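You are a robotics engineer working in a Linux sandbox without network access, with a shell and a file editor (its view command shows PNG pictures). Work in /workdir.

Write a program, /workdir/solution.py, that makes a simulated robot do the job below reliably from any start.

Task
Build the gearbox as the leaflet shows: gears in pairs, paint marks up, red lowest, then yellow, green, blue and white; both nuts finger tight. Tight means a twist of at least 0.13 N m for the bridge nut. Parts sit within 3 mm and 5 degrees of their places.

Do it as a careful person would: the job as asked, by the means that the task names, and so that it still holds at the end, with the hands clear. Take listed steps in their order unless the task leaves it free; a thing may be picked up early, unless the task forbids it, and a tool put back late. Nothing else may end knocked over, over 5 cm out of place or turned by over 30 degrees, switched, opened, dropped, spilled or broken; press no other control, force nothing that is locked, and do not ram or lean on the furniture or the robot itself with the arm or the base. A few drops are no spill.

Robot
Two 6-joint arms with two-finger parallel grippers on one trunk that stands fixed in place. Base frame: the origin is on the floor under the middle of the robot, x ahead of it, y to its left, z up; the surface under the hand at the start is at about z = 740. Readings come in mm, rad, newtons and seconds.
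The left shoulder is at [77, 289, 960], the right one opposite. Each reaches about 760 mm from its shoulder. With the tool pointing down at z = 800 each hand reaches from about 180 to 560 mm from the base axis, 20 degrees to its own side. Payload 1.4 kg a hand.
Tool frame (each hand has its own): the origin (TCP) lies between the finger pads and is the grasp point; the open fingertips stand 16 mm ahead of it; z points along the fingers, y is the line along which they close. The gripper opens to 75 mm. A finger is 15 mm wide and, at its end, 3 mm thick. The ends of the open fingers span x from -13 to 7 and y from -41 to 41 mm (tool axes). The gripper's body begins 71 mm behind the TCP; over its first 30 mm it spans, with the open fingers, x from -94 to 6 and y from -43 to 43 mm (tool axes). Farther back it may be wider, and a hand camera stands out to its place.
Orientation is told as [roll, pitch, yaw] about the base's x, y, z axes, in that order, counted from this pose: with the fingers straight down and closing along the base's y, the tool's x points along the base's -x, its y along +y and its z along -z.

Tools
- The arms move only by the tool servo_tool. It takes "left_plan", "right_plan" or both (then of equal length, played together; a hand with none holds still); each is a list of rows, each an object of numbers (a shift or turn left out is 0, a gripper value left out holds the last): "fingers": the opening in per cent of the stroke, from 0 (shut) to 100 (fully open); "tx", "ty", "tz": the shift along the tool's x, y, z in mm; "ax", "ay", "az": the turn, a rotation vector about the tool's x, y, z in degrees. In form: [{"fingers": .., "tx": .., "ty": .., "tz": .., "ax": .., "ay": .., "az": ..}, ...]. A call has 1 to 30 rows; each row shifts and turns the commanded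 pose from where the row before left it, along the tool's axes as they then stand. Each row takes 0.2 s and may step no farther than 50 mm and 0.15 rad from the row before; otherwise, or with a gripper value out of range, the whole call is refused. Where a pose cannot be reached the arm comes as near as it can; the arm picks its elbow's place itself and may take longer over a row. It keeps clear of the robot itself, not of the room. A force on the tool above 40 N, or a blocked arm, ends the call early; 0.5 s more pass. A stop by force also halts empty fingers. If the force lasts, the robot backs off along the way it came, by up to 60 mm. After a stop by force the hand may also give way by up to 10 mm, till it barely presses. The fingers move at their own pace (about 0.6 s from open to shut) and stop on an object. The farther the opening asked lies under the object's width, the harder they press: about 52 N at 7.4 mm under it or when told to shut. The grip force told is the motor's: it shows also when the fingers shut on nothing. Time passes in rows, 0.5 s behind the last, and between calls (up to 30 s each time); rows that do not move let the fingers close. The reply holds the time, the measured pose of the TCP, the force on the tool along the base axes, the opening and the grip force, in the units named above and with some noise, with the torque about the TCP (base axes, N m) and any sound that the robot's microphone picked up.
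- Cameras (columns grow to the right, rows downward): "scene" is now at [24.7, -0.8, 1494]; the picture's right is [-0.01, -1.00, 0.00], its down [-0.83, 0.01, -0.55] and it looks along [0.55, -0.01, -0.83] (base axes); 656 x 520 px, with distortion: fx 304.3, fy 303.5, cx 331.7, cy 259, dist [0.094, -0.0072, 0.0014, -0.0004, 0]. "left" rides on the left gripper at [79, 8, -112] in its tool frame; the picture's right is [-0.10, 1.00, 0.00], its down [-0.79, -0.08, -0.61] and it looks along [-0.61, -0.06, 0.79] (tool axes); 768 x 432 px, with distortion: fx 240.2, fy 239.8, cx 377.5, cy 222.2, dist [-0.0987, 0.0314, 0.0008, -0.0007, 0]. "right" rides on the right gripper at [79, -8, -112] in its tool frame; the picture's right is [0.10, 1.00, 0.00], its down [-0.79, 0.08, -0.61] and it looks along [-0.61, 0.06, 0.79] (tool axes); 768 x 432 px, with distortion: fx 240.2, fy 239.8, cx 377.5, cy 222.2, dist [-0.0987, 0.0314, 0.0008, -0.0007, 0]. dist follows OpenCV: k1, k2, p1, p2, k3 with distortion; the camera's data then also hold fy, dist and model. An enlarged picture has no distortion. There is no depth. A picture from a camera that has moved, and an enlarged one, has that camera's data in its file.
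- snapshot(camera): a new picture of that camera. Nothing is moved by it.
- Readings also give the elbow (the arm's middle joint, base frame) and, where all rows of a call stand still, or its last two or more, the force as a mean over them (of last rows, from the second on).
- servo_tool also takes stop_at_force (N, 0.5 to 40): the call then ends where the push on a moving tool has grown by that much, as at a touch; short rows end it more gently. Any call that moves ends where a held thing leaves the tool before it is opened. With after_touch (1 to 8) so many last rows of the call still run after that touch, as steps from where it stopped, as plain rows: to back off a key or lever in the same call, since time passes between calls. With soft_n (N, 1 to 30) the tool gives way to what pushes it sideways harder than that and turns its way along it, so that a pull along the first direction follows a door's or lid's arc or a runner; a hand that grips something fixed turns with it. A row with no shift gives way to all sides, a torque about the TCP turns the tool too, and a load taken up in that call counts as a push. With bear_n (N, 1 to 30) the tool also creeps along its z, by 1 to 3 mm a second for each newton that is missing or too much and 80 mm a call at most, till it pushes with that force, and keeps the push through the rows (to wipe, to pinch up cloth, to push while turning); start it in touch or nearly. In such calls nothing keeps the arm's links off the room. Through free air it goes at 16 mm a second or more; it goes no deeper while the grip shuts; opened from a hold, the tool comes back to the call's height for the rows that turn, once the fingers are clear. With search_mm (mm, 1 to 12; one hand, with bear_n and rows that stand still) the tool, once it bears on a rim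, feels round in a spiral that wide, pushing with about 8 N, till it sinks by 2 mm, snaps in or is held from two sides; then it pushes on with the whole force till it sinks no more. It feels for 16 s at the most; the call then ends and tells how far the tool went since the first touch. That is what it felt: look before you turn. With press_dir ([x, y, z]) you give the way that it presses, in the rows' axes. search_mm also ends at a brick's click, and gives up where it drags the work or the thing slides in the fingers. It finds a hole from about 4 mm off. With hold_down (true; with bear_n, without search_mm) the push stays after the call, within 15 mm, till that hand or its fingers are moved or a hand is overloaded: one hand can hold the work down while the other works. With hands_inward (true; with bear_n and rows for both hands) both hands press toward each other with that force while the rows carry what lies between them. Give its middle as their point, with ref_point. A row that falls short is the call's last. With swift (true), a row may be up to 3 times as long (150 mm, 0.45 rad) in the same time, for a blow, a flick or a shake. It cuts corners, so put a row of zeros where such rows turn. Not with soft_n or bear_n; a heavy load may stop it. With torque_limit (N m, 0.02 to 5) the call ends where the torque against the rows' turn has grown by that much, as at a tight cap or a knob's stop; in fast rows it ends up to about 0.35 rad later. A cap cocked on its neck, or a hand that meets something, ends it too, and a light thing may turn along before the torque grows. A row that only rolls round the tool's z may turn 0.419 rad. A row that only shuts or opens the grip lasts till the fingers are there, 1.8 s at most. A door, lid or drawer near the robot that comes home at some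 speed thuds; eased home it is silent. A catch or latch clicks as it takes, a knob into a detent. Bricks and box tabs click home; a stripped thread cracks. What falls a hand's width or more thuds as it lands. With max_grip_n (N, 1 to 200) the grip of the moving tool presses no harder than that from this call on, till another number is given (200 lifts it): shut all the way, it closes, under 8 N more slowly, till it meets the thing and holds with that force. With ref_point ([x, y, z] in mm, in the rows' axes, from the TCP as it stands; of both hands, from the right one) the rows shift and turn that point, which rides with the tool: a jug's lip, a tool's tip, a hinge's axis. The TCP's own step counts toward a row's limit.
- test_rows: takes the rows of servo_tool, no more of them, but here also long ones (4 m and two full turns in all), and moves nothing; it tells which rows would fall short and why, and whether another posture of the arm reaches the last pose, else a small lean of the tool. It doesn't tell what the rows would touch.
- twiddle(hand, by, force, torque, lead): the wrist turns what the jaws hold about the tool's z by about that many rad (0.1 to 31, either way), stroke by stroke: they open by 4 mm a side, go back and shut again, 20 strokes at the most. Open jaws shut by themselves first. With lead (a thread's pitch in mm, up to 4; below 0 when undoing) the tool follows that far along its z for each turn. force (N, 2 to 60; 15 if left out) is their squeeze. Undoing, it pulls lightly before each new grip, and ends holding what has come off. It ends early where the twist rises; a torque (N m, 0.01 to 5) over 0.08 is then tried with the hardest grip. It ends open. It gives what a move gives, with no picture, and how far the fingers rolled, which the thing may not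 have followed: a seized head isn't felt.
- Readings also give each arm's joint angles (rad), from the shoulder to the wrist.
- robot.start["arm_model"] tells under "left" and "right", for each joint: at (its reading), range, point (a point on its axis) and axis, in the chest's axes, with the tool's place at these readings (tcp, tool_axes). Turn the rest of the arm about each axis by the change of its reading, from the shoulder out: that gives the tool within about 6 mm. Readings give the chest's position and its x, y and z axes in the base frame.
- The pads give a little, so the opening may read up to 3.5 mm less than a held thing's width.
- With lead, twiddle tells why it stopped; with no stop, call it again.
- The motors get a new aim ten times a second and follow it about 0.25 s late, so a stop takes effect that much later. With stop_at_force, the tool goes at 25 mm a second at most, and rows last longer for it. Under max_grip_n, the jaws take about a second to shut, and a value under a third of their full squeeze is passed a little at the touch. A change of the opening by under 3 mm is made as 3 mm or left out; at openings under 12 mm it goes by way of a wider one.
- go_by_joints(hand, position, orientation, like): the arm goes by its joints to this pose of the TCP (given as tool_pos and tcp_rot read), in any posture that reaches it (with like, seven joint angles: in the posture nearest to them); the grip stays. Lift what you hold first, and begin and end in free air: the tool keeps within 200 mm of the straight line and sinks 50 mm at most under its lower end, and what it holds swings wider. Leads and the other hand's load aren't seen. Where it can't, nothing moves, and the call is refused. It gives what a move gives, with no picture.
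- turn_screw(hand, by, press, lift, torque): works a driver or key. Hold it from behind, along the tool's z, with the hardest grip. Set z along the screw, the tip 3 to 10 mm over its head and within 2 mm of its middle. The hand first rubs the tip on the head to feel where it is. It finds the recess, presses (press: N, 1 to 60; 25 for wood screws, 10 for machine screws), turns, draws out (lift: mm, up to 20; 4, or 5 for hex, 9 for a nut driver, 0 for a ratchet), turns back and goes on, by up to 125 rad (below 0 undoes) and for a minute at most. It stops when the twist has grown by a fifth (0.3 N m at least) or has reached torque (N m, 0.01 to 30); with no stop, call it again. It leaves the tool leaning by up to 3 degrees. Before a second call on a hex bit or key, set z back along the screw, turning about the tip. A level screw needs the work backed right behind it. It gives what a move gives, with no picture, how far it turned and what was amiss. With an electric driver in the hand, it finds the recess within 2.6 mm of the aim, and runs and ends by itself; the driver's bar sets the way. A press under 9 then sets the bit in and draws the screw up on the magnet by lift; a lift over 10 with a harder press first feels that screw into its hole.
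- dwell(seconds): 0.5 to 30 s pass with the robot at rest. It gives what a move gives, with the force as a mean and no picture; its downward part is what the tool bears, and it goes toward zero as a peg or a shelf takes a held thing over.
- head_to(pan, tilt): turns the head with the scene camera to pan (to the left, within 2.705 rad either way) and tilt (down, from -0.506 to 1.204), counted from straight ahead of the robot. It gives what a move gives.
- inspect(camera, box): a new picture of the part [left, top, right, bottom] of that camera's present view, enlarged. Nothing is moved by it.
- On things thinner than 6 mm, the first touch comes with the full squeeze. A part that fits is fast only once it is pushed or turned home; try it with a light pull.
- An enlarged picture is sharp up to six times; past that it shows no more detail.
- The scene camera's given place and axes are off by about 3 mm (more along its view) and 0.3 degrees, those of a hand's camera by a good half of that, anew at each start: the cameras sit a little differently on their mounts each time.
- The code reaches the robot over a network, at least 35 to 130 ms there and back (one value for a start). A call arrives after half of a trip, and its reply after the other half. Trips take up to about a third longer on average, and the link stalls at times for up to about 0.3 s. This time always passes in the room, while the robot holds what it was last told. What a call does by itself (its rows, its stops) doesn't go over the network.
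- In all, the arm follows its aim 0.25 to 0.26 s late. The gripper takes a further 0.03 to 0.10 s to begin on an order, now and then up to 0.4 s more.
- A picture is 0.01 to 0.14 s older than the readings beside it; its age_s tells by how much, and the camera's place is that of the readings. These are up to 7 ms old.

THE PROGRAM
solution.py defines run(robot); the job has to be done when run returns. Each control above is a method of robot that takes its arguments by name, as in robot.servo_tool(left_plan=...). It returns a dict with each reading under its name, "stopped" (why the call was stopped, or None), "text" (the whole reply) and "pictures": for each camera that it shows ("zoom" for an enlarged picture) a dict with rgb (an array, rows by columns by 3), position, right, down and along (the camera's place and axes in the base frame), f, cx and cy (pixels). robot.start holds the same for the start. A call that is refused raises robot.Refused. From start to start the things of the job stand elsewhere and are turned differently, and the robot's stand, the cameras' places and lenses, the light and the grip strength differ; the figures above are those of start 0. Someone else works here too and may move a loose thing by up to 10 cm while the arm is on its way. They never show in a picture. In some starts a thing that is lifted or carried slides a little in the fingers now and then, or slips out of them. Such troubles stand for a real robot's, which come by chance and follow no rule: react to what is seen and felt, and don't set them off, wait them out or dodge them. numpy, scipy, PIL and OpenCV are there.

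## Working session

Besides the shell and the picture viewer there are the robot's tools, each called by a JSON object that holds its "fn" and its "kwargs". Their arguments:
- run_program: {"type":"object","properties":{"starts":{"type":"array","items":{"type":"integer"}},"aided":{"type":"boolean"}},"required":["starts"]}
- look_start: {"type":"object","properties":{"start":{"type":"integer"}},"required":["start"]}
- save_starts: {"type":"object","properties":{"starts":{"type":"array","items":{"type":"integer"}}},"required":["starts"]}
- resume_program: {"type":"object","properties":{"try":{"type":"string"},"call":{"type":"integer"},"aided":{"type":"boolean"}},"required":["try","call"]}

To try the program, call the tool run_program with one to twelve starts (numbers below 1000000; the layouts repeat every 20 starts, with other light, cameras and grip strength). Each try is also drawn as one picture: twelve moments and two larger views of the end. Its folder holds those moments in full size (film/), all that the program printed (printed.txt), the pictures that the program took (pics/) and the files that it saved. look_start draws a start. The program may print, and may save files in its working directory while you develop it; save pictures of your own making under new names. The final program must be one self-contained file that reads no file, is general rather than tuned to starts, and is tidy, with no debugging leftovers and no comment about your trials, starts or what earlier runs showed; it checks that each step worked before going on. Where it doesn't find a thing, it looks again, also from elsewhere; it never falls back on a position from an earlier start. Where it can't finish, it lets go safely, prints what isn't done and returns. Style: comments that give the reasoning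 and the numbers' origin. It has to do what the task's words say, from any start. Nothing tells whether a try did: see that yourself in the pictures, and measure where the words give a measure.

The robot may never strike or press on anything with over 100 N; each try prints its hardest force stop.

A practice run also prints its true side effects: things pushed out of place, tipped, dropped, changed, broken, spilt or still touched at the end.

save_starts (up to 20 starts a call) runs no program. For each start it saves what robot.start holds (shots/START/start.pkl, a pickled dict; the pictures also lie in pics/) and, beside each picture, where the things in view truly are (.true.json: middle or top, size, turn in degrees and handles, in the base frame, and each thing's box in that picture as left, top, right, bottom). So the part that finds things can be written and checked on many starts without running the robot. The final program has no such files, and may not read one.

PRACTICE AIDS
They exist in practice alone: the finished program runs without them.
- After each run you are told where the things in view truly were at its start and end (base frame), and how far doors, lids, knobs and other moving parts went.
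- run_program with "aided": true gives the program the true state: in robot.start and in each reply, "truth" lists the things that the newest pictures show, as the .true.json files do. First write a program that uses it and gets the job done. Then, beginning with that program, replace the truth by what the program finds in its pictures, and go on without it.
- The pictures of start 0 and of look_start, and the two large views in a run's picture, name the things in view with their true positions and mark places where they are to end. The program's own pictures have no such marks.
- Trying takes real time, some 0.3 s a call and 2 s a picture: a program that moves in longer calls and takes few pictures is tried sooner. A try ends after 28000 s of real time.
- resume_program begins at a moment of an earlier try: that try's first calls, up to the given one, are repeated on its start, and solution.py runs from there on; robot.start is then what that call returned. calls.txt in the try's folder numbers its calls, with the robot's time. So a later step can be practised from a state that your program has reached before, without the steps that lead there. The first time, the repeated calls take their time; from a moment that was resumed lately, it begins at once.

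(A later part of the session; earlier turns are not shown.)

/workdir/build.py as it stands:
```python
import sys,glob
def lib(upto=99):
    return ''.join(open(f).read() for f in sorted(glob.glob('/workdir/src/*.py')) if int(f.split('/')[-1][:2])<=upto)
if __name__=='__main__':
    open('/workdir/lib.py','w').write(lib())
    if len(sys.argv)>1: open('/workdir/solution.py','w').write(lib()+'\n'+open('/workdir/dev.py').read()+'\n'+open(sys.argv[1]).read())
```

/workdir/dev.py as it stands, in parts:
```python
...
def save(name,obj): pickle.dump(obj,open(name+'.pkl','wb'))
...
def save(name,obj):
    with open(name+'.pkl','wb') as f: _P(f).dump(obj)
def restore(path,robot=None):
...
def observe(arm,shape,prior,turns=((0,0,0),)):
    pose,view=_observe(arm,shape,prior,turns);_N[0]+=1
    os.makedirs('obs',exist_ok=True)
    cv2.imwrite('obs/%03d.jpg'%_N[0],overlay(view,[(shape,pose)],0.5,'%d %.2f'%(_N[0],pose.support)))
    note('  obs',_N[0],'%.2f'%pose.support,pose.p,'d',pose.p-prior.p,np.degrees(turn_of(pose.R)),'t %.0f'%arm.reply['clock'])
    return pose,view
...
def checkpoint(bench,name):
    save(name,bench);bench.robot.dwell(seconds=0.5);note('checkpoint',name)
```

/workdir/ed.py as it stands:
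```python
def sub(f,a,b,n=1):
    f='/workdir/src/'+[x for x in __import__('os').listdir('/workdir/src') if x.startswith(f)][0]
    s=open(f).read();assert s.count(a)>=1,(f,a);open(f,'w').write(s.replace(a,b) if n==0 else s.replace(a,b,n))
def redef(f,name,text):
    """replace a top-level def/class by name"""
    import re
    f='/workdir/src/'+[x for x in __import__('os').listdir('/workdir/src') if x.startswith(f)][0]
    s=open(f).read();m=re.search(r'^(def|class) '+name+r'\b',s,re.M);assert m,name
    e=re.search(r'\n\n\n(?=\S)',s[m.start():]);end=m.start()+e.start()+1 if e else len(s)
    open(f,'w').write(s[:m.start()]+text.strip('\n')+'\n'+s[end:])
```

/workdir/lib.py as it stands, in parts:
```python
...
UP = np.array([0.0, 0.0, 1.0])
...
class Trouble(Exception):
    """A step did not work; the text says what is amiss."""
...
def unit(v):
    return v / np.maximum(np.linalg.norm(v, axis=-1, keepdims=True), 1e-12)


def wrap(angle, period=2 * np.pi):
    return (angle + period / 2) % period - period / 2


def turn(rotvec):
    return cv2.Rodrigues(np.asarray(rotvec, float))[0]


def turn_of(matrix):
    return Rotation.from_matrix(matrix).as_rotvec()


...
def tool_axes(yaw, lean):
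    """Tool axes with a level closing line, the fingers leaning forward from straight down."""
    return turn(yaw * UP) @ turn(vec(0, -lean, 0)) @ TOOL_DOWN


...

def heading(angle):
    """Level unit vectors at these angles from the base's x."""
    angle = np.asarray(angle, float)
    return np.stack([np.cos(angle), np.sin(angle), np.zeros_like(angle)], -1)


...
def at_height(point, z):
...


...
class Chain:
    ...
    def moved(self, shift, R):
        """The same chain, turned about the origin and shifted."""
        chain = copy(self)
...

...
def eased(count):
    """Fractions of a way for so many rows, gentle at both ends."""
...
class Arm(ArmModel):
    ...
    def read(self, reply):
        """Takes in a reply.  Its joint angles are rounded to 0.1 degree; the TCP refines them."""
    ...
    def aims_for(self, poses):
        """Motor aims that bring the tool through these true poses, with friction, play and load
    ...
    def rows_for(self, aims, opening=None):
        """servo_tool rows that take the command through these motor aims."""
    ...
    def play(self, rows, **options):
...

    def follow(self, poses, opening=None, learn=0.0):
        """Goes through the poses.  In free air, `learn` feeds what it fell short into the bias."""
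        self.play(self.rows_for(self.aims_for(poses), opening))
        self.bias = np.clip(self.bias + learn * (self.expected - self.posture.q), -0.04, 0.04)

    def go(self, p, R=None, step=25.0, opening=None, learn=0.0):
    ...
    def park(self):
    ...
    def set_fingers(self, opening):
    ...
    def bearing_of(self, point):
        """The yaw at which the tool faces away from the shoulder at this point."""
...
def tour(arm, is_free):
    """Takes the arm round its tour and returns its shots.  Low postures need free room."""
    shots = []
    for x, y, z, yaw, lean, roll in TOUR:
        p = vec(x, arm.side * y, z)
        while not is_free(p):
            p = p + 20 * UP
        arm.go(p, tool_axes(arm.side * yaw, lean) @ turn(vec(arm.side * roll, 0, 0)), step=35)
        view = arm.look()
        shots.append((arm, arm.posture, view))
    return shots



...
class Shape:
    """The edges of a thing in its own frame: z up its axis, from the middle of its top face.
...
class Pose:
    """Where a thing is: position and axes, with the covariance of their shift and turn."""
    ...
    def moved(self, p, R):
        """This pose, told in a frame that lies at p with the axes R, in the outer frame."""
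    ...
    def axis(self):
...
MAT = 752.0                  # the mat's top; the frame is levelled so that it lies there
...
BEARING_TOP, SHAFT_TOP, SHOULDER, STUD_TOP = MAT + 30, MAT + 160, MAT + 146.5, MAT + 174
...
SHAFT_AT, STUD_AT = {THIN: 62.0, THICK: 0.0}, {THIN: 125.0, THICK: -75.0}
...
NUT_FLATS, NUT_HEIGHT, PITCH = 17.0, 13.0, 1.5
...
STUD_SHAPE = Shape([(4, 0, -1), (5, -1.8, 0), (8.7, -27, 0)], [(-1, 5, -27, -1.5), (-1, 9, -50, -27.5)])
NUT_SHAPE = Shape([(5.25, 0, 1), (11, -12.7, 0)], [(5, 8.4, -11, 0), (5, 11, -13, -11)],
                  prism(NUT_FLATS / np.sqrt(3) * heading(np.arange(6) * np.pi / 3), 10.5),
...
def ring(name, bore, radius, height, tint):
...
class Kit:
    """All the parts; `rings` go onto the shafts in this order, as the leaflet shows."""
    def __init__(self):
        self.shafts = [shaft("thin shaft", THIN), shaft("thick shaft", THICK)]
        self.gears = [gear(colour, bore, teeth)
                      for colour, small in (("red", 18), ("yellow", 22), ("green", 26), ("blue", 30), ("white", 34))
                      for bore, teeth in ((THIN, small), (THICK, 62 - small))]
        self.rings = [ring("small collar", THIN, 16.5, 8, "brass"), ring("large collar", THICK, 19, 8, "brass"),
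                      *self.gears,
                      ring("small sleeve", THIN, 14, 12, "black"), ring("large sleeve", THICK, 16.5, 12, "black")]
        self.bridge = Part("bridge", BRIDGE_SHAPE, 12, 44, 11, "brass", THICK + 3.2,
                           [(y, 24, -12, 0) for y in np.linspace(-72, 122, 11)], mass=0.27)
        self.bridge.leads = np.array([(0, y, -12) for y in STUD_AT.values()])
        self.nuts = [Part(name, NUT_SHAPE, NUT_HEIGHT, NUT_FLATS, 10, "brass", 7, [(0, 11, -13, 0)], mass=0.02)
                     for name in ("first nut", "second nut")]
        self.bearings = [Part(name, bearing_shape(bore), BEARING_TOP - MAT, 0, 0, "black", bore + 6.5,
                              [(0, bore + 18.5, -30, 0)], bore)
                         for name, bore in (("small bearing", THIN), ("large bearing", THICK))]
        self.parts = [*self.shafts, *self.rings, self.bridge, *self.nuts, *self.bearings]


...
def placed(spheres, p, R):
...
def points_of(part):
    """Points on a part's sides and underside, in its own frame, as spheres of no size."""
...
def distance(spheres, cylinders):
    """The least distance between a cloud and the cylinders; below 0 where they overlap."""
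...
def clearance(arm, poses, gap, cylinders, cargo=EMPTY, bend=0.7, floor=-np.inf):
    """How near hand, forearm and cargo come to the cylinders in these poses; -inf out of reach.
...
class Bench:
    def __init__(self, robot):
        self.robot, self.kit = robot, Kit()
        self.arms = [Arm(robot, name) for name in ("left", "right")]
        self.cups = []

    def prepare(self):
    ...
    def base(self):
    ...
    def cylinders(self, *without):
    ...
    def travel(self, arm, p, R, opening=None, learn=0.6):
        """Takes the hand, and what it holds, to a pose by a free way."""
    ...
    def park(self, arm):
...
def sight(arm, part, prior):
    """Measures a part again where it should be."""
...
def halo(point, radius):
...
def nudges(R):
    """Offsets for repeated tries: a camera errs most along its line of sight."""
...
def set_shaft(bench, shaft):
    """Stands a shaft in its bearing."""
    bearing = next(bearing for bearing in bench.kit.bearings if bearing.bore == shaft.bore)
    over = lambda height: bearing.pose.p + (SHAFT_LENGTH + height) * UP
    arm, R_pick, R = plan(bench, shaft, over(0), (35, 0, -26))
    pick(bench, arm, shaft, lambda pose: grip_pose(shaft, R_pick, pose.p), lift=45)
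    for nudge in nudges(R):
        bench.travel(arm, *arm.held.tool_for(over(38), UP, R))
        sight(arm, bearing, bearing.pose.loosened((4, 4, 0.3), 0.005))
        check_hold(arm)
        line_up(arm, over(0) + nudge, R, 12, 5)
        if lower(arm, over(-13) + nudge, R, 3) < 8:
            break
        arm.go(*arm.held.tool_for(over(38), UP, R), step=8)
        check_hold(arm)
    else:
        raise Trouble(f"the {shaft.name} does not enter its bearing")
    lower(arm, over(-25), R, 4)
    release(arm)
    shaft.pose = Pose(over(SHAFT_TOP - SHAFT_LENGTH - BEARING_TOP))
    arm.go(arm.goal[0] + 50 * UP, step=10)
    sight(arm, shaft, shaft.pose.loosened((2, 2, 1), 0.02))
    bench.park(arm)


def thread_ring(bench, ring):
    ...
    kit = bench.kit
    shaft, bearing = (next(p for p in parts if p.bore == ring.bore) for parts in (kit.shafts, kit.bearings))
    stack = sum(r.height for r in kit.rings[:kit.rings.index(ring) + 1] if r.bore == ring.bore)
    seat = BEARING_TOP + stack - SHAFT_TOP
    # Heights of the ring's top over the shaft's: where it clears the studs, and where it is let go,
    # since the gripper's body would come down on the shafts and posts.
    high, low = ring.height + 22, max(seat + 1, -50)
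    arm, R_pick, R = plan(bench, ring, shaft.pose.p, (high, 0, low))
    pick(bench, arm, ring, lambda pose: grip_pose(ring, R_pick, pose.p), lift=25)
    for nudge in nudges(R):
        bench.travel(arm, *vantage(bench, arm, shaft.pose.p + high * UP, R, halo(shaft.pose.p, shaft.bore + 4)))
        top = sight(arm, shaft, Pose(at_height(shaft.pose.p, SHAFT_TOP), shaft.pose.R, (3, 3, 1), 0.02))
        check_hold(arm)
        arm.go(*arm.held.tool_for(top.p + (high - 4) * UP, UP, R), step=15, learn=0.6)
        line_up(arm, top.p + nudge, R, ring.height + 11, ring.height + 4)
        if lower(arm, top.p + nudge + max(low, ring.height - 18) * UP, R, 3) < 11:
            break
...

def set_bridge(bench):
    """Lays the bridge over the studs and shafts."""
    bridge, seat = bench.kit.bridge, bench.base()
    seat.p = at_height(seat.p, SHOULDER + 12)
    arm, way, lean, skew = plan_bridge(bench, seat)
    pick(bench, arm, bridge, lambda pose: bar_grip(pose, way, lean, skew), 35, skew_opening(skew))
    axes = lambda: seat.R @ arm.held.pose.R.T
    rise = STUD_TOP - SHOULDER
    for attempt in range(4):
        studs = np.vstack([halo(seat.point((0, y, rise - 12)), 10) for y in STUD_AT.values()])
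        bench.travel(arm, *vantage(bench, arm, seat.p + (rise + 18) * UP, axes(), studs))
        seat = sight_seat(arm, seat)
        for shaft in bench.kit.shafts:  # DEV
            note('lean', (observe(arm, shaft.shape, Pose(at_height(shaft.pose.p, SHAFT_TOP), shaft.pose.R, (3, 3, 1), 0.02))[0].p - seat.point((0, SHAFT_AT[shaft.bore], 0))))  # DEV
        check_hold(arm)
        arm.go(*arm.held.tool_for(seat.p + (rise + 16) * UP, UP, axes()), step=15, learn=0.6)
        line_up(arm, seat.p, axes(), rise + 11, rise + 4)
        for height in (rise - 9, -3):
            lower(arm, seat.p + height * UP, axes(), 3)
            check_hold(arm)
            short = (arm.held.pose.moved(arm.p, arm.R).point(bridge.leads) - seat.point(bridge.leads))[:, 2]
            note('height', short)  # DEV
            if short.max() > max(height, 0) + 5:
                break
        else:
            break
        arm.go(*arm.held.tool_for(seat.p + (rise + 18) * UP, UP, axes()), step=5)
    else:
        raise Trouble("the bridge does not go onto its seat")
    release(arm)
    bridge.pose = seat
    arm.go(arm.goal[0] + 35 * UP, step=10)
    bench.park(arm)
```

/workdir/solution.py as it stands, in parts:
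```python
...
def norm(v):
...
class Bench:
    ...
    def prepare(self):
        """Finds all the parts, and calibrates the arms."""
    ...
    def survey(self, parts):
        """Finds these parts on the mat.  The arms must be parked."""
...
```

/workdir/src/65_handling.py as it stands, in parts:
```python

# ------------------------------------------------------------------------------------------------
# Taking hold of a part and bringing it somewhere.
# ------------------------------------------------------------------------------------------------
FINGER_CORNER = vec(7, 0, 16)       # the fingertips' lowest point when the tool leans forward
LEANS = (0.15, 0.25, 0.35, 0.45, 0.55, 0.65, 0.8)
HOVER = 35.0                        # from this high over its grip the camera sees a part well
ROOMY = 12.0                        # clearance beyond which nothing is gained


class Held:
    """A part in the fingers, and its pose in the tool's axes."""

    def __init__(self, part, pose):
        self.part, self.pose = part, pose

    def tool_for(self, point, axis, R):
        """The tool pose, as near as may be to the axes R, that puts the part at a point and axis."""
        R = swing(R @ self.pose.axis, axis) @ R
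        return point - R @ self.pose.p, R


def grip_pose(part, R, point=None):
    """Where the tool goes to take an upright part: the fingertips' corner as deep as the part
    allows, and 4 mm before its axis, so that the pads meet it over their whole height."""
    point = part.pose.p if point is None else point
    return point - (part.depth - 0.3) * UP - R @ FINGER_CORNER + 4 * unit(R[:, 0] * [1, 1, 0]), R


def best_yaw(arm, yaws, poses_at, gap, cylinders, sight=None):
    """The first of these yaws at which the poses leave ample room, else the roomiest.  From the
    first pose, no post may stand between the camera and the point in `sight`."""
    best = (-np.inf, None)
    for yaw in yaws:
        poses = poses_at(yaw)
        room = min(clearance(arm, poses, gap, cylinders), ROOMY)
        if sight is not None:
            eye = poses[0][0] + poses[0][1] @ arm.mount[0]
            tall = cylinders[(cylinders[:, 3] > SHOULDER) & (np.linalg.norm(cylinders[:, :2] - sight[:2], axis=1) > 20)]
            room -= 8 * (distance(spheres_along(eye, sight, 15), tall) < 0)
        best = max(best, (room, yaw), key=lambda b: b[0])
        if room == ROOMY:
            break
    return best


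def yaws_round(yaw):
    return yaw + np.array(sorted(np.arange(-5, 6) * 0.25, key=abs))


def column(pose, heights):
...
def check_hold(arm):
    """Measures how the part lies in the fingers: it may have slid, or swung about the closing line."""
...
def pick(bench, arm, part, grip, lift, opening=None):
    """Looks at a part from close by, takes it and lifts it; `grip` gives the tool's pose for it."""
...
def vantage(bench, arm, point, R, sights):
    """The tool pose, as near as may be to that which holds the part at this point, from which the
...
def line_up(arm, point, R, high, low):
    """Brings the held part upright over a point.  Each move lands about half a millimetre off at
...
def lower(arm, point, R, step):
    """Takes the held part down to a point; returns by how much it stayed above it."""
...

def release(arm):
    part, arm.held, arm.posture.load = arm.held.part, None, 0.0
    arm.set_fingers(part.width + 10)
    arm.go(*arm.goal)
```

```bash
cd /workdir; cat > p1.py <<'E'
from ed import *
sub('45','NUT_FLATS, 10, "brass"','NUT_FLATS, 9, "brass"')
sub('45','''NUT_SHAPE = Shape(''','''STUD_TIP = Shape(STUD_SHAPE.rims[:2], [(-1, 5, -15, -1.5)])      # what stands out of the bridge
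NUT_SHAPE = Shape(''')
sub('27','''    def follow(self, poses, opening=None, learn=0.0):
        """Goes through the poses.  In free air, `learn` feeds what it fell short into the bias."""
        self.play(self.rows_for(self.aims_for(poses), opening))''','''    def follow(self, poses, opening=None, learn=0.0, **options):
        """Goes through the poses.  In free air, `learn` feeds what it fell short into the bias."""
        self.play(self.rows_for(self.aims_for(poses), opening), **options)''')
sub('10','''def heading(angle):''','''def yaw_of(R):
    """How far axes with a level y are turned about the upright."""
    return np.arctan2(-R[0, 1], R[1, 1])


def heading(angle):''')
sub('60','''        self.cups = []
''','''        self.cups, self.spots = [], []
''')
sub('60','''        shots = []
''','''        self.spots = [at_height(ring.pose.p, MAT) for ring in self.kit.rings]     # sure to be on the mat
        shots = []
''')
redef('65','yaws_round','''
def yaws_round(yaw, part=None):
    """Yaws to try, the nearest to this one first.  A nut can only be taken by its flats."""
    if part is None or not part.shape.period:
        return yaw + np.array(sorted(np.arange(-5, 6) * 0.25, key=abs))
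    first = wrap(yaw_of(part.pose.R) - yaw, part.shape.period)
    return yaw + np.array(sorted(first + part.shape.period * np.arange(-1, 2), key=abs))
''')
redef('65','plan','''
def approach(arm, part, lean, others, target=None, heights=(HOVER, 15, 0)):
    """The room that an arm has, and the tool's axes, for taking an upright part where it stands, or
    for holding it at these heights over a target."""
    point, gap = (part.pose.p, part.width + 16) if target is None else (target, part.width + 10)
    room, yaw = best_yaw(arm, yaws_round(arm.bearing_of(point), part if target is None else None),
                         lambda yaw: column(grip_pose(part, tool_axes(yaw, lean), point), heights),
                         gap, others, at_height(point, BEARING_TOP))
    return room, tool_axes(yaw, lean)


def plan(bench, part, target, heights):
    """An arm, and the tool's axes for taking a part and for holding it at these heights over a
    target.  Both have the same lean, the least that reaches, so that the part stays upright."""
    options, others = [], bench.cylinders(part)
    for lean, arm in product(LEANS, bench.arms):
        room, R = approach(arm, part, lean, others, target, heights)
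        if room >= 0:
            room_to_take, R_pick = approach(arm, part, lean, others)
            room = min(room, room_to_take)
        if room >= 0:
            options.append((room - 10 * lean, arm, R_pick, R))
        if room > 6:
            break
    if not options:
        raise Trouble(f"no hand has room and reach for the {part.name}")
    best = max(options, key=lambda option: option[0])  # DEV
    note('plan', best[1].name, '%.1f' % best[0], 'lean %.2f' % np.arccos(-best[2][2, 2]), 'yaws', np.array([yaw_of(R) for R in best[2:]]))  # DEV
    return max(options, key=lambda option: option[0])[1:]
''')
sub('65','best = (-np.inf, None)','best = (-np.inf, yaws[0])')
redef('65','grip_pose','''
def grip_pose(part, R, point):
    """Where the tool goes to take an upright part with its top at a point: the fingertips' corner as
    deep as the part allows, and 4 mm before its axis, so that the pads meet it over their height."""
    return point - (part.depth - 0.3) * UP - R @ FINGER_CORNER + 4 * unit(R[:, 0] * [1, 1, 0]), R


def upright_grip(part, R):
    """A function of a part's pose that gives the grip with these axes, turned to a nut's flats."""
    to_flats = lambda pose: wrap(yaw_of(pose.R) - yaw_of(R), part.shape.period) if part.shape.period else 0
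    return lambda pose: grip_pose(part, turn(to_flats(pose) * UP) @ R, pose.p)
''')
sub('70','lambda pose: grip_pose(shaft, R_pick, pose.p)','upright_grip(shaft, R_pick)')
sub('70','lambda pose: grip_pose(ring, R_pick, pose.p)','upright_grip(ring, R_pick)')
open('src/65_handling.py','a').write('''

def free_spots(bench, part):
    """Where the part's top would be on those of the known spots of the mat that have room for it."""
    others, cloud = bench.cylinders(part), points_of(part)
    points = [spot + part.height * UP for spot in bench.spots]
    return [point for point in points if distance(placed(cloud, point, np.eye(3)), others) > 8]


def set_down(bench, arm, point, R):
    """Stands the held part on the mat."""
    part = arm.held.part
    bench.travel(arm, *arm.held.tool_for(point + HOVER * UP, UP, R))
    check_hold(arm)
    lower(arm, point + 6 * UP, R, 6)
    lower(arm, point - 1.5 * UP, R, 2)
    part.pose = Pose(point, arm.R @ arm.held.pose.R)
    release(arm)
    arm.go(arm.goal[0] + HOVER * UP, step=10)
    bench.park(arm)
''')
sub('70','''        for height in (rise - 9, -3):
            lower(arm, seat.p + height * UP, axes(), 3)
            check_hold(arm)
            short = (arm.held.pose.moved(arm.p, arm.R).point(bridge.leads) - seat.point(bridge.leads))[:, 2]
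            note('height', short)  # DEV
            if short.max() > max(height, 0) + 5:
                break
        else:
            break
''','''        # It has to pass the studs' tips freely.  The shafts may lean and bind in the bushes; the soft
        # arm pushes with some 0.3 N for each mm that it is sent under the seat.
        if lower_bridge(arm, seat, rise - 9) < rise - 4 and any(
                lower_bridge(arm, seat, height) < 2.5 for height in (-3, -15, -28)):
            break
''')
sub('70','''def set_bridge(bench):''','''def lower_bridge(arm, seat, height):
    """Sends the bridge to this height over its seat; returns at what height its higher end is seen."""
    lower(arm, seat.p + height * UP, seat.R @ arm.held.pose.R.T, 3)
    check_hold(arm)
    leads = arm.held.part.leads
    note('height', (arm.held.pose.moved(arm.p, arm.R).point(leads) - seat.point(leads))[:, 2])  # DEV
    return np.max((arm.held.pose.moved(arm.p, arm.R).point(leads) - seat.point(leads))[:, 2])


def set_bridge(bench, bridge):''')
sub('70','''    bridge, seat = bench.kit.bridge, bench.base()
''','''    seat = bench.base()
''')
sub('70','''    release(arm)
    bridge.pose = seat''','''    arm.go(*arm.held.tool_for(seat.p, UP, axes()), step=5)
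    release(arm)
    bridge.pose = seat''')
open('src/75_nuts.py','w').write('''

# ------------------------------------------------------------------------------------------------
# The nuts.  At the studs' height the wrist cannot point straight down, which twiddle would need, so
# the leaning hand swings round the stud, a third of a turn at a time.
# ------------------------------------------------------------------------------------------------
SWING = 2 * np.pi / 3 + 0.1      # with a little to spare, so that each stroke finds a pair of flats
NUT_SEAT = SHOULDER + 12 + NUT_HEIGHT
# Stops on torque count what lies beyond the joints' friction.  0.13 N m is asked; the jaws would be
# wedged open by the nut's corners at about 0.6.
TOUCH_TORQUE, TIGHT_TORQUE = 0.15, 0.28


def plan_strokes(bench, nut, top):
    """An arm, the least lean at which it can swing round a stud, and the yaw where a swing begins."""
    others, yaws = bench.cylinders(nut), np.arange(-2.2, 2.21, 0.1)
    span = int(np.ceil(SWING / 0.1)) + 3
    for lean, arm in product(LEANS, bench.arms):
        free = [clearance(arm, column(grip_pose(nut, tool_axes(yaw, lean), top), (25, -3)), nut.width + 10,
                          others) > 2 for yaw in yaws]
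        middles = yaws[np.convolve(free, np.ones(span), "same") == span]
        if len(middles):
            note('plan', arm.name, lean, np.degrees(middles[[0, -1]]))  # DEV
            return arm, lean, np.median(middles) + SWING / 2
    raise Trouble("no hand can swing round the stud")


def pass_over(bench, nut, taker, lean):
    """Has the other hand bring a nut to a spot where the taker reaches it."""
    others = bench.cylinders(nut)
    for point in sorted(free_spots(bench, nut), key=lambda point: abs(point[1])):
        if approach(taker, nut, lean, others, point)[0] > 6:
            arm, R_pick, R = plan(bench, nut, point, (HOVER, 0))
            pick(bench, arm, nut, upright_grip(nut, R_pick), lift=25)
            return set_down(bench, arm, point, R)
    raise Trouble(f"there is no spot to pass the {nut.name} over")


def start_nut(bench, nut, top, arm, lean, yaw):
    """Puts a nut on the tip of a stud, which goes 6 mm into it before the threads meet."""
    if approach(arm, nut, lean, bench.cylinders(nut))[0] < 0:
        pass_over(bench, nut, arm, lean)
    room, R_pick = approach(arm, nut, lean, bench.cylinders(nut))
    if room < 0:
        raise Trouble(f"the {arm.name} hand has no room to take the {nut.name}")
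    pick(bench, arm, nut, upright_grip(nut, R_pick), lift=25)
    R = tool_axes(yaw, lean)
    for nudge in nudges(R):
        bench.travel(arm, *vantage(bench, arm, top + 25 * UP, R, halo(top, 8)))
        tip = observe(arm, STUD_TIP, Pose(at_height(top, STUD_TOP), shift=(3, 3, 1), tilt=0.005))[0]
        if tip.support < 0.25:
            raise Trouble("a stud is not to be seen where it should be")
        top = tip.p
        check_hold(arm)
        arm.go(*arm.held.tool_for(top + 25 * UP, UP, R), step=15, learn=0.6)
        line_up(arm, top + nudge / 2 + NUT_HEIGHT * UP, R, 9, 3)
        lower(arm, top + nudge / 2 + 4 * UP, R, 2)
        check_hold(arm)
        pose = arm.held.pose.moved(arm.p, arm.R)
        note('nut on', pose.p - top, np.degrees(turn_of(pose.R)))  # DEV
        if pose.p[2] < top[2] + NUT_HEIGHT - 4 and pose.axis[2] > np.cos(0.1):
            nut.pose = Pose(at_height(top, pose.p[2]), turn(yaw_of(pose.R) * UP))
            arm.held, arm.posture.load = None, 0.0
            return
        arm.go(*arm.held.tool_for(top + 25 * UP, UP, R), step=5)
    raise Trouble(f"the {nut.name} does not go onto its stud")


def stroke(arm, nut, lean, last, torque, pace):
    """Turns the gripped nut clockwise to this yaw of the hand, at `pace` rad a row, bearing down a
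    little.  Returns how far the hand got, and whether the torque stopped it."""
    first = yaw_of(arm.goal[1])
    count = min(int((first - last) / pace) + 1, 28)          # one call: each has its own zero torque
    turns = min(first - last, count * pace) * np.arange(1, count + 1) / count
    stopped = False
    try:
        arm.follow([grip_pose(nut, tool_axes(first - angle, lean), nut.pose.p - (1 + PITCH * angle / (2 * np.pi)) * UP)
                    for angle in turns], torque_limit=torque)
    except Trouble:
        stopped = "torque" in arm.reply["stopped"]
    angle = first - yaw_of(arm.R)
    nut.pose = Pose(nut.pose.p - PITCH * angle / (2 * np.pi) * UP, turn(-angle * UP) @ nut.pose.R)
    note('stroke %.0f' % np.degrees(angle), arm.torque, arm.gap, arm.reply['stopped'])  # DEV
    return angle, stopped


def regrip(arm, nut, lean, yaw):
    """Lets go of a nut on its stud, swings back to this yaw, and takes it by the next flats."""
    def swing_to(last):
        first = yaw_of(arm.goal[1])
        arm.follow([grip_pose(nut, tool_axes(first + t * (last - first), lean), nut.pose.p)
                    for t in eased(int(abs(last - first) / 0.12) + 1)], learn=0.5)

    flats = lambda: yaw - (yaw - yaw_of(nut.pose.R)) % nut.shape.period
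    arm.set_fingers(nut.width + 10)
    swing_to(flats())
    sight(arm, nut, Pose(nut.pose.p, nut.pose.R, 1.5, 0.03, 0.1))
    if abs(wrap(yaw_of(nut.pose.R) - yaw_of(arm.R), nut.shape.period)) > 0.12:
        swing_to(flats())
    arm.set_fingers(0)
    if not nut.width - 4 < arm.gap < nut.width + 3:
        raise Trouble(f"the fingers did not get hold of the {nut.name}")


def fit_nut(bench, nut):
    """Screws a nut onto its stud, and tightens it."""
    top = at_height(bench.kit.bridge.pose.point((0, list(STUD_AT.values())[bench.kit.nuts.index(nut)], 0)), STUD_TOP)
    arm, lean, yaw = plan_strokes(bench, nut, top)
    start_nut(bench, nut, top, arm, lean, yaw - 0.1)
    # The nut has 9 mm to go, which takes 18 strokes.  Once it has touched, slow strokes tighten it,
    # till one is stopped by the torque after hardly more than the pads' and the wrist's give.
    touched = False
    for _ in range(36):
        angle, stopped = stroke(arm, nut, lean, yaw - SWING, *((TIGHT_TORQUE, 0.03) if touched else (TOUCH_TORQUE, 0.1)))
        if touched and stopped and angle < 0.6:
            break
        regrip(arm, nut, lean, yaw)
        note('nut', nut.pose.p - top, np.degrees(turn_of(nut.pose.R)))  # DEV
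        touched = stopped or touched and nut.pose.p[2] < NUT_SEAT + 2
    else:
        raise Trouble(f"the {nut.name} does not get tight")
    arm.set_fingers(nut.width + 10)
    sight(arm, nut, Pose(nut.pose.p, nut.pose.R, 1.5, 0.03, 0.3))
    note('nut', nut.pose.p - top, np.degrees(turn_of(nut.pose.R)))  # DEV
    arm.go(arm.goal[0] + HOVER * UP, step=10)
    bench.park(arm)
    if nut.pose.p[2] > NUT_SEAT + 3:
        raise Trouble(f"the {nut.name} is stuck above its seat")
''')
E
python3 p1.py; cat >> dev.py <<'E'
def fresh(b):
    k=Kit()
    for p,o in zip(k.parts,b.kit.parts): p.pose=o.pose
    b.kit=k
    if not hasattr(b,'spots'): b.spots=[at_height(r.pose.p,MAT) for r in restore('/workdir/runs/020_start6/prepared.pkl').kit.rings]
    return b
E
cat > e17.py <<'E'
def run(robot):
    b=fresh(restore('/workdir/runs/024_start6/bridged.pkl',robot))
    for nut in b.kit.nuts:
        note('==',nut.name);fit_nut(b,nut);checkpoint(b,nut.name.split()[0])
E
python3 build.py e17.py; cat > t37.py <<'E'
exec(open('off.py').read())
def note(*a): print(*a)
b=fresh(restore('runs/024_start6/bridged.pkl'))
for i,nut in enumerate(b.kit.nuts):
    top=at_height(b.kit.bridge.pose.point((0,list(STUD_AT.values())[i],0)),STUD_TOP)
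    t=time.time();arm,lean,yaw=plan_strokes(b,nut,top);print(nut.pose.p,top,np.degrees(yaw),time.time()-t)
    r,R=approach(arm,nut,lean,b.cylinders(nut));print(r,np.degrees(yaw_of(R)))
    for point in sorted(free_spots(b,nut),key=lambda p:abs(p[1]))[:4]:
        print(point,approach(arm,nut,lean,b.cylinders(nut),point)[0]);plan(b,nut,point,(HOVER,0))
E
python3 t37.py
```

```text
plan left 0.35 [-34.38 -28.65]
[508.37 311.69 764.98] [469.16  66.58 926.  ] 31.35211024345891 1.620612621307373
12.0 1.1826807941918969
[347.85  -2.54 765.  ] 12.0
plan left 10.5 lean 0.15 yaws [ 0.02 -1.32]
[352.67  62.32 765.  ] 12.0
plan left 10.5 lean 0.15 yaws [ 0.02 -1.44]
[347.49 -62.58 765.  ] 12.0
plan left 10.5 lean 0.15 yaws [ 0.02 -1.16]
[ 351.89 -127.43  765.  ] 12.0
plan left 9.5 lean 0.25 yaws [ 0.02 -0.98]
plan right 0.25 [11.46 28.65]
[438.75 312.06 764.99] [ 468.71 -133.42  926.  ] 82.91831180523305 1.1893501281738281
-inf 61.21673228411125
[347.85  -2.54 765.  ] 12.0
plan left 10.5 lean 0.15 yaws [ 0.02 -1.32]
[352.67  62.32 765.  ] 12.0
plan left 10.5 lean 0.15 yaws [ 0.02 -1.44]
[347.49 -62.58 765.  ] 12.0
plan left 10.5 lean 0.15 yaws [ 0.02 -1.16]
[ 351.89 -127.43  765.  ] 12.0
plan left 9.5 lean 0.25 yaws [ 0.02 -0.98]
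```

{"fn": "resume_program", "kwargs": {"try": "024_start6", "call": 493}}

```text
start 6: the program ran to its end; ended at 1341 s after 247 calls; force stops 0; side effects: none; picture: runs/028_start6/film.png
truly, at the start (base frame, mm): thin gear shaft middle [590.0, 225.0, 829.0], turned -90.0 degrees; small thrust collar middle [360.0, 65.0, 756.0], turned -90.0 degrees; red marked bright gear middle [495.0, 240.0, 761.0], turned -90.0 degrees; yellow marked bright gear middle [375.0, 150.0, 761.0], turned -90.0 degrees; green marked bright gear middle [585.0, 150.0, 761.0], turned -90.0 degrees; blue marked bright gear middle [485.0, 160.0, 761.0], turned -90.0 degrees; white marked bright gear middle [390.0, 250.0, 761.0], turned -90.0 degrees; small shaft sleeve middle [355.0, 0.0, 758.0], turned -90.0 degrees; thick gear shaft middle [590.0, -295.0, 829.0], turned -90.0 degrees; large thrust collar middle [360.0, -125.0, 756.0], turned -90.0 degrees; red marked dark gear middle [375.0, -225.0, 761.0], turned -90.0 degrees; yellow marked dark gear middle [510.0, -355.0, 761.0], turned -90.0 degrees; green marked dark gear middle [490.0, -235.0, 761.0], turned -90.0 degrees; blue marked dark gear middle [395.0, -345.0, 761.0], turned -90.0 degrees; white marked dark gear middle [587.0, -210.0, 761.0], turned -90.0 degrees; large shaft sleeve middle [355.0, -60.0, 758.0], turned -90.0 degrees
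truly, at the end (base frame, mm): thin gear shaft middle [475.0, 7.0, 834.0], turned -117.0 degrees; small thrust collar middle [476.0, 7.0, 786.0], turned -115.0 degrees; red marked bright gear middle [476.0, 7.0, 799.0], turned -133.0 degrees; yellow marked bright gear middle [476.0, 7.0, 818.0], turned -129.0 degrees; green marked bright gear middle [476.0, 8.0, 837.0], turned -139.0 degrees; blue marked bright gear middle [476.0, 7.0, 856.0], turned -79.0 degrees; white marked bright gear middle [475.0, 7.0, 875.0], turned -131.0 degrees; thick gear shaft middle [475.0, -54.0, 834.0], turned -59.0 degrees; red marked dark gear middle [476.0, -55.0, 799.0], turned -44.0 degrees; yellow marked dark gear middle [475.0, -54.0, 818.0], turned -24.0 degrees; green marked dark gear middle [475.0, -54.0, 837.0], turned -40.0 degrees; blue marked dark gear middle [475.0, -54.0, 856.0], turned -23.0 degrees; white marked dark gear middle [475.0, -54.0, 875.0], turned -41.0 degrees; large shaft sleeve middle [475.0, -54.0, 891.0], turned -170.0 degrees; bearing bridge middle [475.0, -30.0, 904.0], turned -90.0 degrees; bridge nut middle [476.0, 69.0, 917.0], turned -82.0 degrees
```

```bash
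cd /workdir; cut -c1-170 runs/028_start6/log.txt | grep -v '^  obs' | head -150
```

```text
== first nut
plan left 0.35 [-34.38 -28.65]
   at err [-0.79 -0.1  -0.45] rot [-0.18  0.26 -0.31] F [-0.4  0.4  0.9] gap 32.6
held first nut [-0.16 -0.43  0.4 ] [-0.11 -0.05 -0.1 ] gap 16.0
vantage [ 0.  0. 10.]
held first nut [-0.15  0.    0.25] [-0.04 -0.02 -0.07] gap 16.0
line_up 0.3 at 8
   lower err [0.07 0.09 2.79] rot [-0.03 -0.37 -0.17] F [ 8.2 -6.   3. ] gap 16.0
held first nut [-0.03 -0.02  0.1 ] [-0.01  0.44  0.18] gap 16.0
nut on [-0.38 -0.47  6.31] [-0.15  0.08 25.51]
stroke 119 [-0.04 -0.04  0.11] 16.0 None
nut [-0.83  0.8   4.62] [ -0.17  -0.02 -93.76]
stroke 120 [0.02 0.18 0.04] 16.0 None
nut [-0.5   0.83  4.63] [  0.34   0.08 146.34]
stroke 120 [-0.11  0.    0.05] 16.0 None
nut [-0.68  0.64  3.81] [-0.08  0.14 26.07]
stroke 120 [0.02 0.13 0.06] 16.0 None
nut [-0.53  0.93  3.29] [ -0.19  -0.02 -93.63]
stroke 120 [ 0.03 -0.12  0.07] 16.0 None
nut [-0.51  0.84  2.79] [  0.12   0.24 145.86]
stroke 120 [0.03 0.17 0.09] 16.0 None
nut [-0.44  0.67  2.47] [-0.01  0.14 26.1 ]
stroke 120 [0.   0.16 0.08] 16.0 None
nut [-0.56  0.83  1.61] [ -0.2    0.01 -93.72]
stroke 120 [ 0.04 -0.04  0.1 ] 16.0 None
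nut [-0.67  0.68  1.08] [  0.25   0.1  146.37]
stroke 120 [-0.04  0.09  0.08] 16.0 None
nut [-0.41  0.64  0.93] [-0.09  0.05 26.24]
stroke 120 [ 0.03 -0.11  0.12] 16.0 None
nut [-0.55  0.44  0.34] [ -0.33   0.12 -94.31]
stroke 120 [0.02 0.03 0.07] 16.0 None
nut [-0.58  0.45 -0.52] [  0.24   0.08 146.49]
stroke 120 [0.12 0.06 0.07] 16.0 None
nut [-0.16  0.71 -0.7 ] [-0.09  0.06 26.36]
stroke 121 [-0.02 -0.11  0.04] 16.0 None
nut [-0.37  0.57 -0.92] [ -0.1   -0.05 -94.22]
stroke 120 [0.13 0.06 0.04] 16.0 None
nut [-0.4   0.47 -1.68] [  0.1    0.12 146.37]
stroke 120 [ 0.05 -0.07  0.07] 16.0 None
nut [-0.62  0.72 -2.42] [-0.01  0.27 26.26]
stroke 120 [0.16 0.1  0.07] 16.0 None
nut [-0.49  0.72 -3.06] [ -0.32   0.07 -93.5 ]
stroke 120 [0.07 0.04 0.1 ] 16.0 None
nut [-0.39  0.45 -3.28] [  0.34   0.16 146.02]
stroke 120 [ 0.02 -0.1   0.13] 16.0 None
nut [-0.56  0.65 -3.7 ] [-0.01  0.36 26.22]
stroke 12 [ 0.09  0.06 -0.13] 16.0 stopped in row 3 (left hand): the torque grew by the amount asked; the commanded pose is now the measured one
nut [-0.48  0.91 -3.79] [-0.14  0.48 13.82]
stroke 6 [-0.03 -0.06 -0.1 ] 16.0 stopped in row 7 (left hand): the torque grew by the amount asked; the commanded pose is now the measured one
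nut [-0.52  0.65 -3.58] [-0.15  0.37  7.78]
checkpoint first
== second nut
plan right 0.25 [11.46 28.65]
plan left 10.5 lean 0.15 yaws [ 0.02 -1.32]
   at err [0.64 0.54 0.95] rot [ 0.14 -0.22 -0.04] F [0.4 0.3 1.7] gap 33.0
held second nut [ 0.17 -0.5   0.33] [ 0.21 -0.1   0.05] gap 16.0
held second nut [-0.04  0.08 -0.02] [ 0.06 -0.   -0.12] gap 16.0
   lower err [ 1.03 -1.69  1.8 ] rot [-0.15 -0.04  0.07] F [ 1.5 -1.9  0.8] gap 16.0
   lower err [ 1.33 -2.02  2.12] rot [-0.15 -0.02  0.08] F [-0.3  0.6  2. ] gap 16.0
   at err [0.77 0.83 0.89] rot [ 0.23 -0.09 -0.02] F [0.8 0.8 1.5] gap 32.6
held second nut [ 0.49 -0.31  0.19] [-0.14 -0.08  0.06] gap 16.0
vantage [ 0. 10. 10.]
held second nut [-0.41  0.07  0.54] [-0.36 -0.63 -0.29] gap 16.0
line_up 0.7 at 8
   lower err [ 0.47 -0.07  2.58] rot [ 0.04 -0.22 -0.5 ] F [7.3 1.6 3. ] gap 16.0
held second nut [ 0.36 -0.1  -0.48] [-0.08  0.02  0.32] gap 16.0
nut on [ 0.13 -0.55  7.06] [   0.1     0.02 -103.2 ]
stroke 120 [-0.11  0.05  0.09] 16.0 None
nut [-1.02 -0.4   5.58] [  0.41  -0.05 137.64]
stroke 120 [-0.15  0.16  0.09] 16.0 None
nut [-0.95 -0.25  5.39] [ 0.25  0.19 17.79]
stroke 120 [-0.18  0.08  0.11] 16.0 None
nut [-1.07 -0.54  4.76] [  -0.26    0.25 -101.67]
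stroke 120 [-0.11  0.11  0.05] 16.0 None
nut [-0.83 -0.12  4.31] [  0.38  -0.06 138.32]
stroke 121 [ 0.01 -0.05  0.12] 16.0 None
nut [-0.7  -0.75  3.66] [ 0.24  0.32 17.93]
stroke 120 [ 0.   -0.19  0.04] 16.0 None
nut [-0.7  -0.2   3.35] [  -0.17    0.23 -101.89]
stroke 120 [-0.05 -0.02  0.07] 16.0 None
nut [-1.02 -0.29  3.08] [  0.26  -0.05 138.37]
stroke 120 [-0.01 -0.05  0.09] 16.0 None
nut [-0.93 -0.14  2.32] [ 0.17  0.22 18.18]
stroke 120 [ 0.01 -0.07  0.09] 16.0 None
nut [-0.81 -0.48  1.81] [  -0.16    0.22 -101.79]
stroke 120 [-0.17  0.09  0.06] 16.0 None
nut [-0.94 -0.38  1.49] [  0.43   0.01 138.49]
stroke 121 [-0.13  0.25  0.1 ] 16.0 None
nut [-0.94  0.04  0.69] [ 0.16  0.29 18.16]
stroke 120 [-0.03  0.02  0.1 ] 16.0 None
nut [-0.69 -0.47  0.31] [  -0.23    0.35 -101.48]
stroke 121 [-0.16  0.02  0.07] 16.0 None
nut [-0.75 -0.71 -0.15] [  0.22  -0.04 138.  ]
stroke 120 [-0.18  0.13  0.09] 16.0 None
nut [-0.61 -0.95 -0.83] [ 0.15  0.32 17.93]
stroke 120 [-0.04 -0.03  0.1 ] 16.0 None
nut [-0.86 -0.61 -1.41] [  -0.19    0.18 -101.9 ]
stroke 120 [ 0.12 -0.15  0.04] 16.0 None
nut [-0.68 -0.51 -1.92] [  0.52   0.18 138.16]
stroke 120 [-0.17  0.16  0.08] 16.0 None
nut [-0.81 -0.44 -2.13] [ 0.12  0.33 18.23]
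stroke 120 [ 0.05 -0.11  0.12] 16.0 None
nut [-0.8  -0.64 -2.88] [  -0.42    0.1  -101.61]
stroke 12 [-0.03 -0.06 -0.09] 16.0 stopped in row 3 (right hand): the torque grew by the amount asked; the commanded pose is now the measured one
nut [-0.78 -0.46 -2.62] [  -0.32    0.07 -113.95]
stroke 6 [-0.01 -0.03 -0.02] 16.0 stopped in row 6 (right hand): the torque grew by the amount asked; the commanded pose is now the measured one
nut [-1.11 -0.68 -2.56] [  -0.47    0.04 -119.56]
checkpoint second
```

View /workdir/runs/028_start6/film.png

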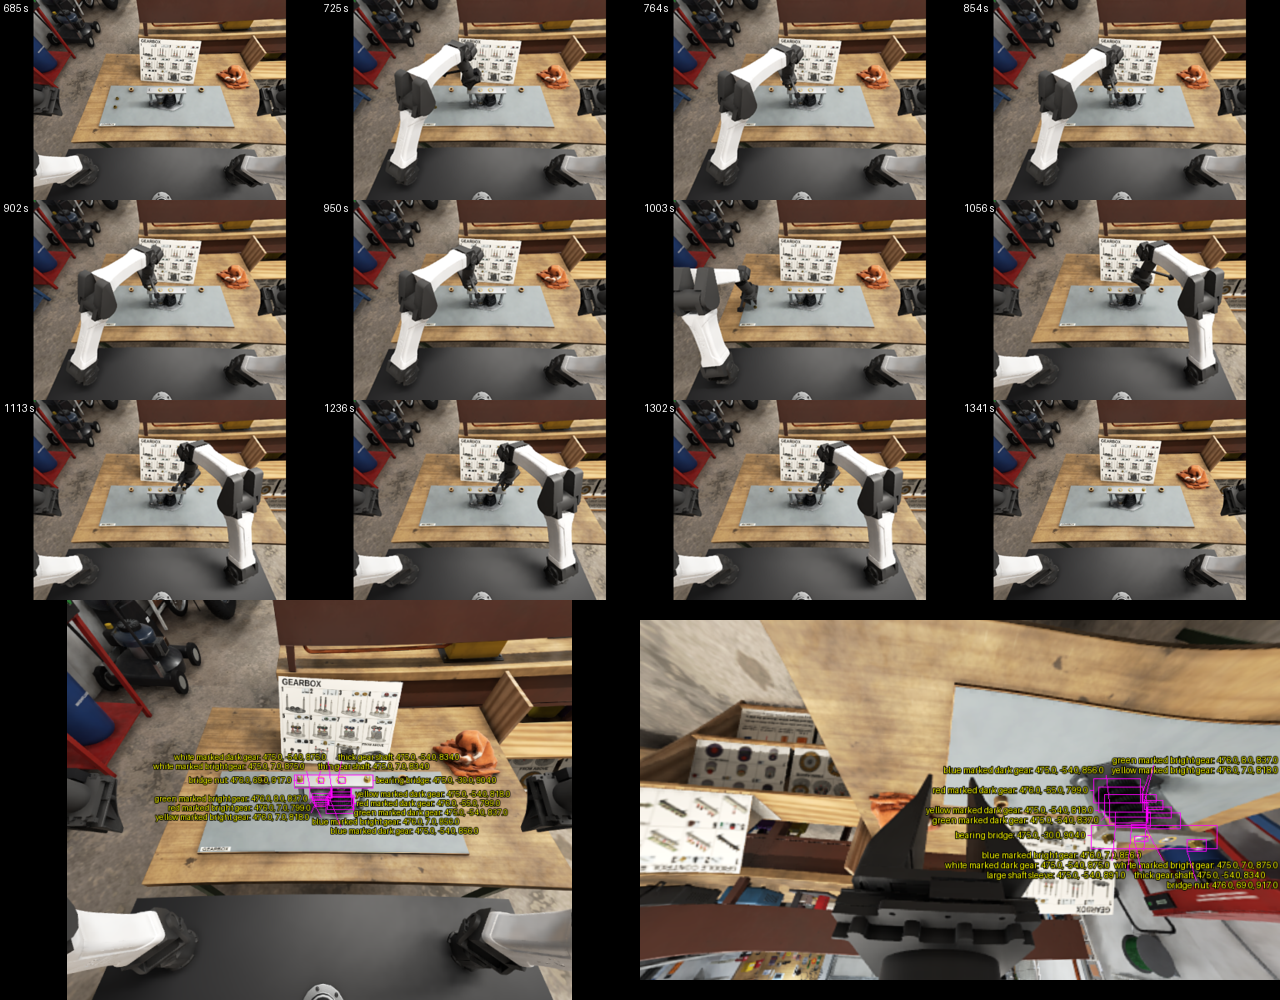

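```bash
cd /workdir; cat > p2.py <<'E'
from ed import *
sub('75','0.15, 0.28','0.15, 0.35')
open('src/90_job.py','w').write('''

# ------------------------------------------------------------------------------------------------
# The job.
# ------------------------------------------------------------------------------------------------
def withdraw(bench, arm):
    """Gets a hand out of the work after a trouble, and what it still holds back onto the mat."""
    arm.read(bench.robot.dwell(seconds=1))
    if arm.held and arm.gap > arm.held.part.width - 4:
        part = arm.held.part
        R = tool_axes(yaw_of(arm.R), np.arccos(-arm.R[2, 2]))
        point = part.pose.p
        if norm((arm.p - point)[:2]) > 30:
            arm.go(arm.goal[0] + 20 * UP, step=8)
            R = approach(arm, part, np.arccos(-arm.R[2, 2]), bench.cylinders(part))[1]
            bench.travel(arm, *arm.held.tool_for(point + HOVER * UP, UP, R))
        lower(arm, point, R, 3)
        release(arm)
    elif not arm.held and arm.gap < 70:
        arm.set_fingers(max(arm.gap, 17) + 10)
    arm.held, arm.posture.load = None, 0.0
    arm.go(arm.goal[0] + 40 * UP, step=10)
    bench.park(arm)


def run(robot):
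    bench = Bench(robot)
    kit = bench.kit
    steps = [(step, part) for step, parts in ((set_shaft, kit.shafts), (thread_ring, kit.rings),
                                               (set_bridge, [kit.bridge]), (fit_nut, kit.nuts)) for part in parts]
    bench.prepare()
    work(bench, steps)


def work(bench, steps):
    for step, part in steps:
        for attempt in range(4):
            note('==', part.name, '%.0f' % time.process_time())  # DEV
            checkpoint(bench, 'cp')  # DEV
            try:
                step(bench, part)
                break
            except Trouble as trouble:
                note('TROUBLE', trouble); print(part.name, str(trouble)[:70]); checkpoint(bench, 'cp')  # DEV
                for arm in bench.arms:
                    if norm(arm.p - arm.parking[0]) > 30:
                        note('at', arm.p, 'from', part.pose.p, 'gap', arm.gap); print(arm.p - part.pose.p, arm.gap)  # DEV
                        withdraw(bench, arm)
                bench.survey([part])
        else:
            print("not done:", part.name)
            return
    print("done")
''')
s=open('dev.py').read()
s=s.replace('''    save(name,bench);bench.robot.dwell(seconds=0.5);note('checkpoint',name)''','''    t=bench.robot.dwell(seconds=0.5)['clock']
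    if name=='cp': name='cp%d'%t
    save(name,bench);note('checkpoint',name)''')
open('dev.py','w').write(s)
E
python3 p2.py; echo > e0.py; python3 build.py e0.py; python3 -c "exec(open('solution.py').read())"
```

```text
(no output)
```

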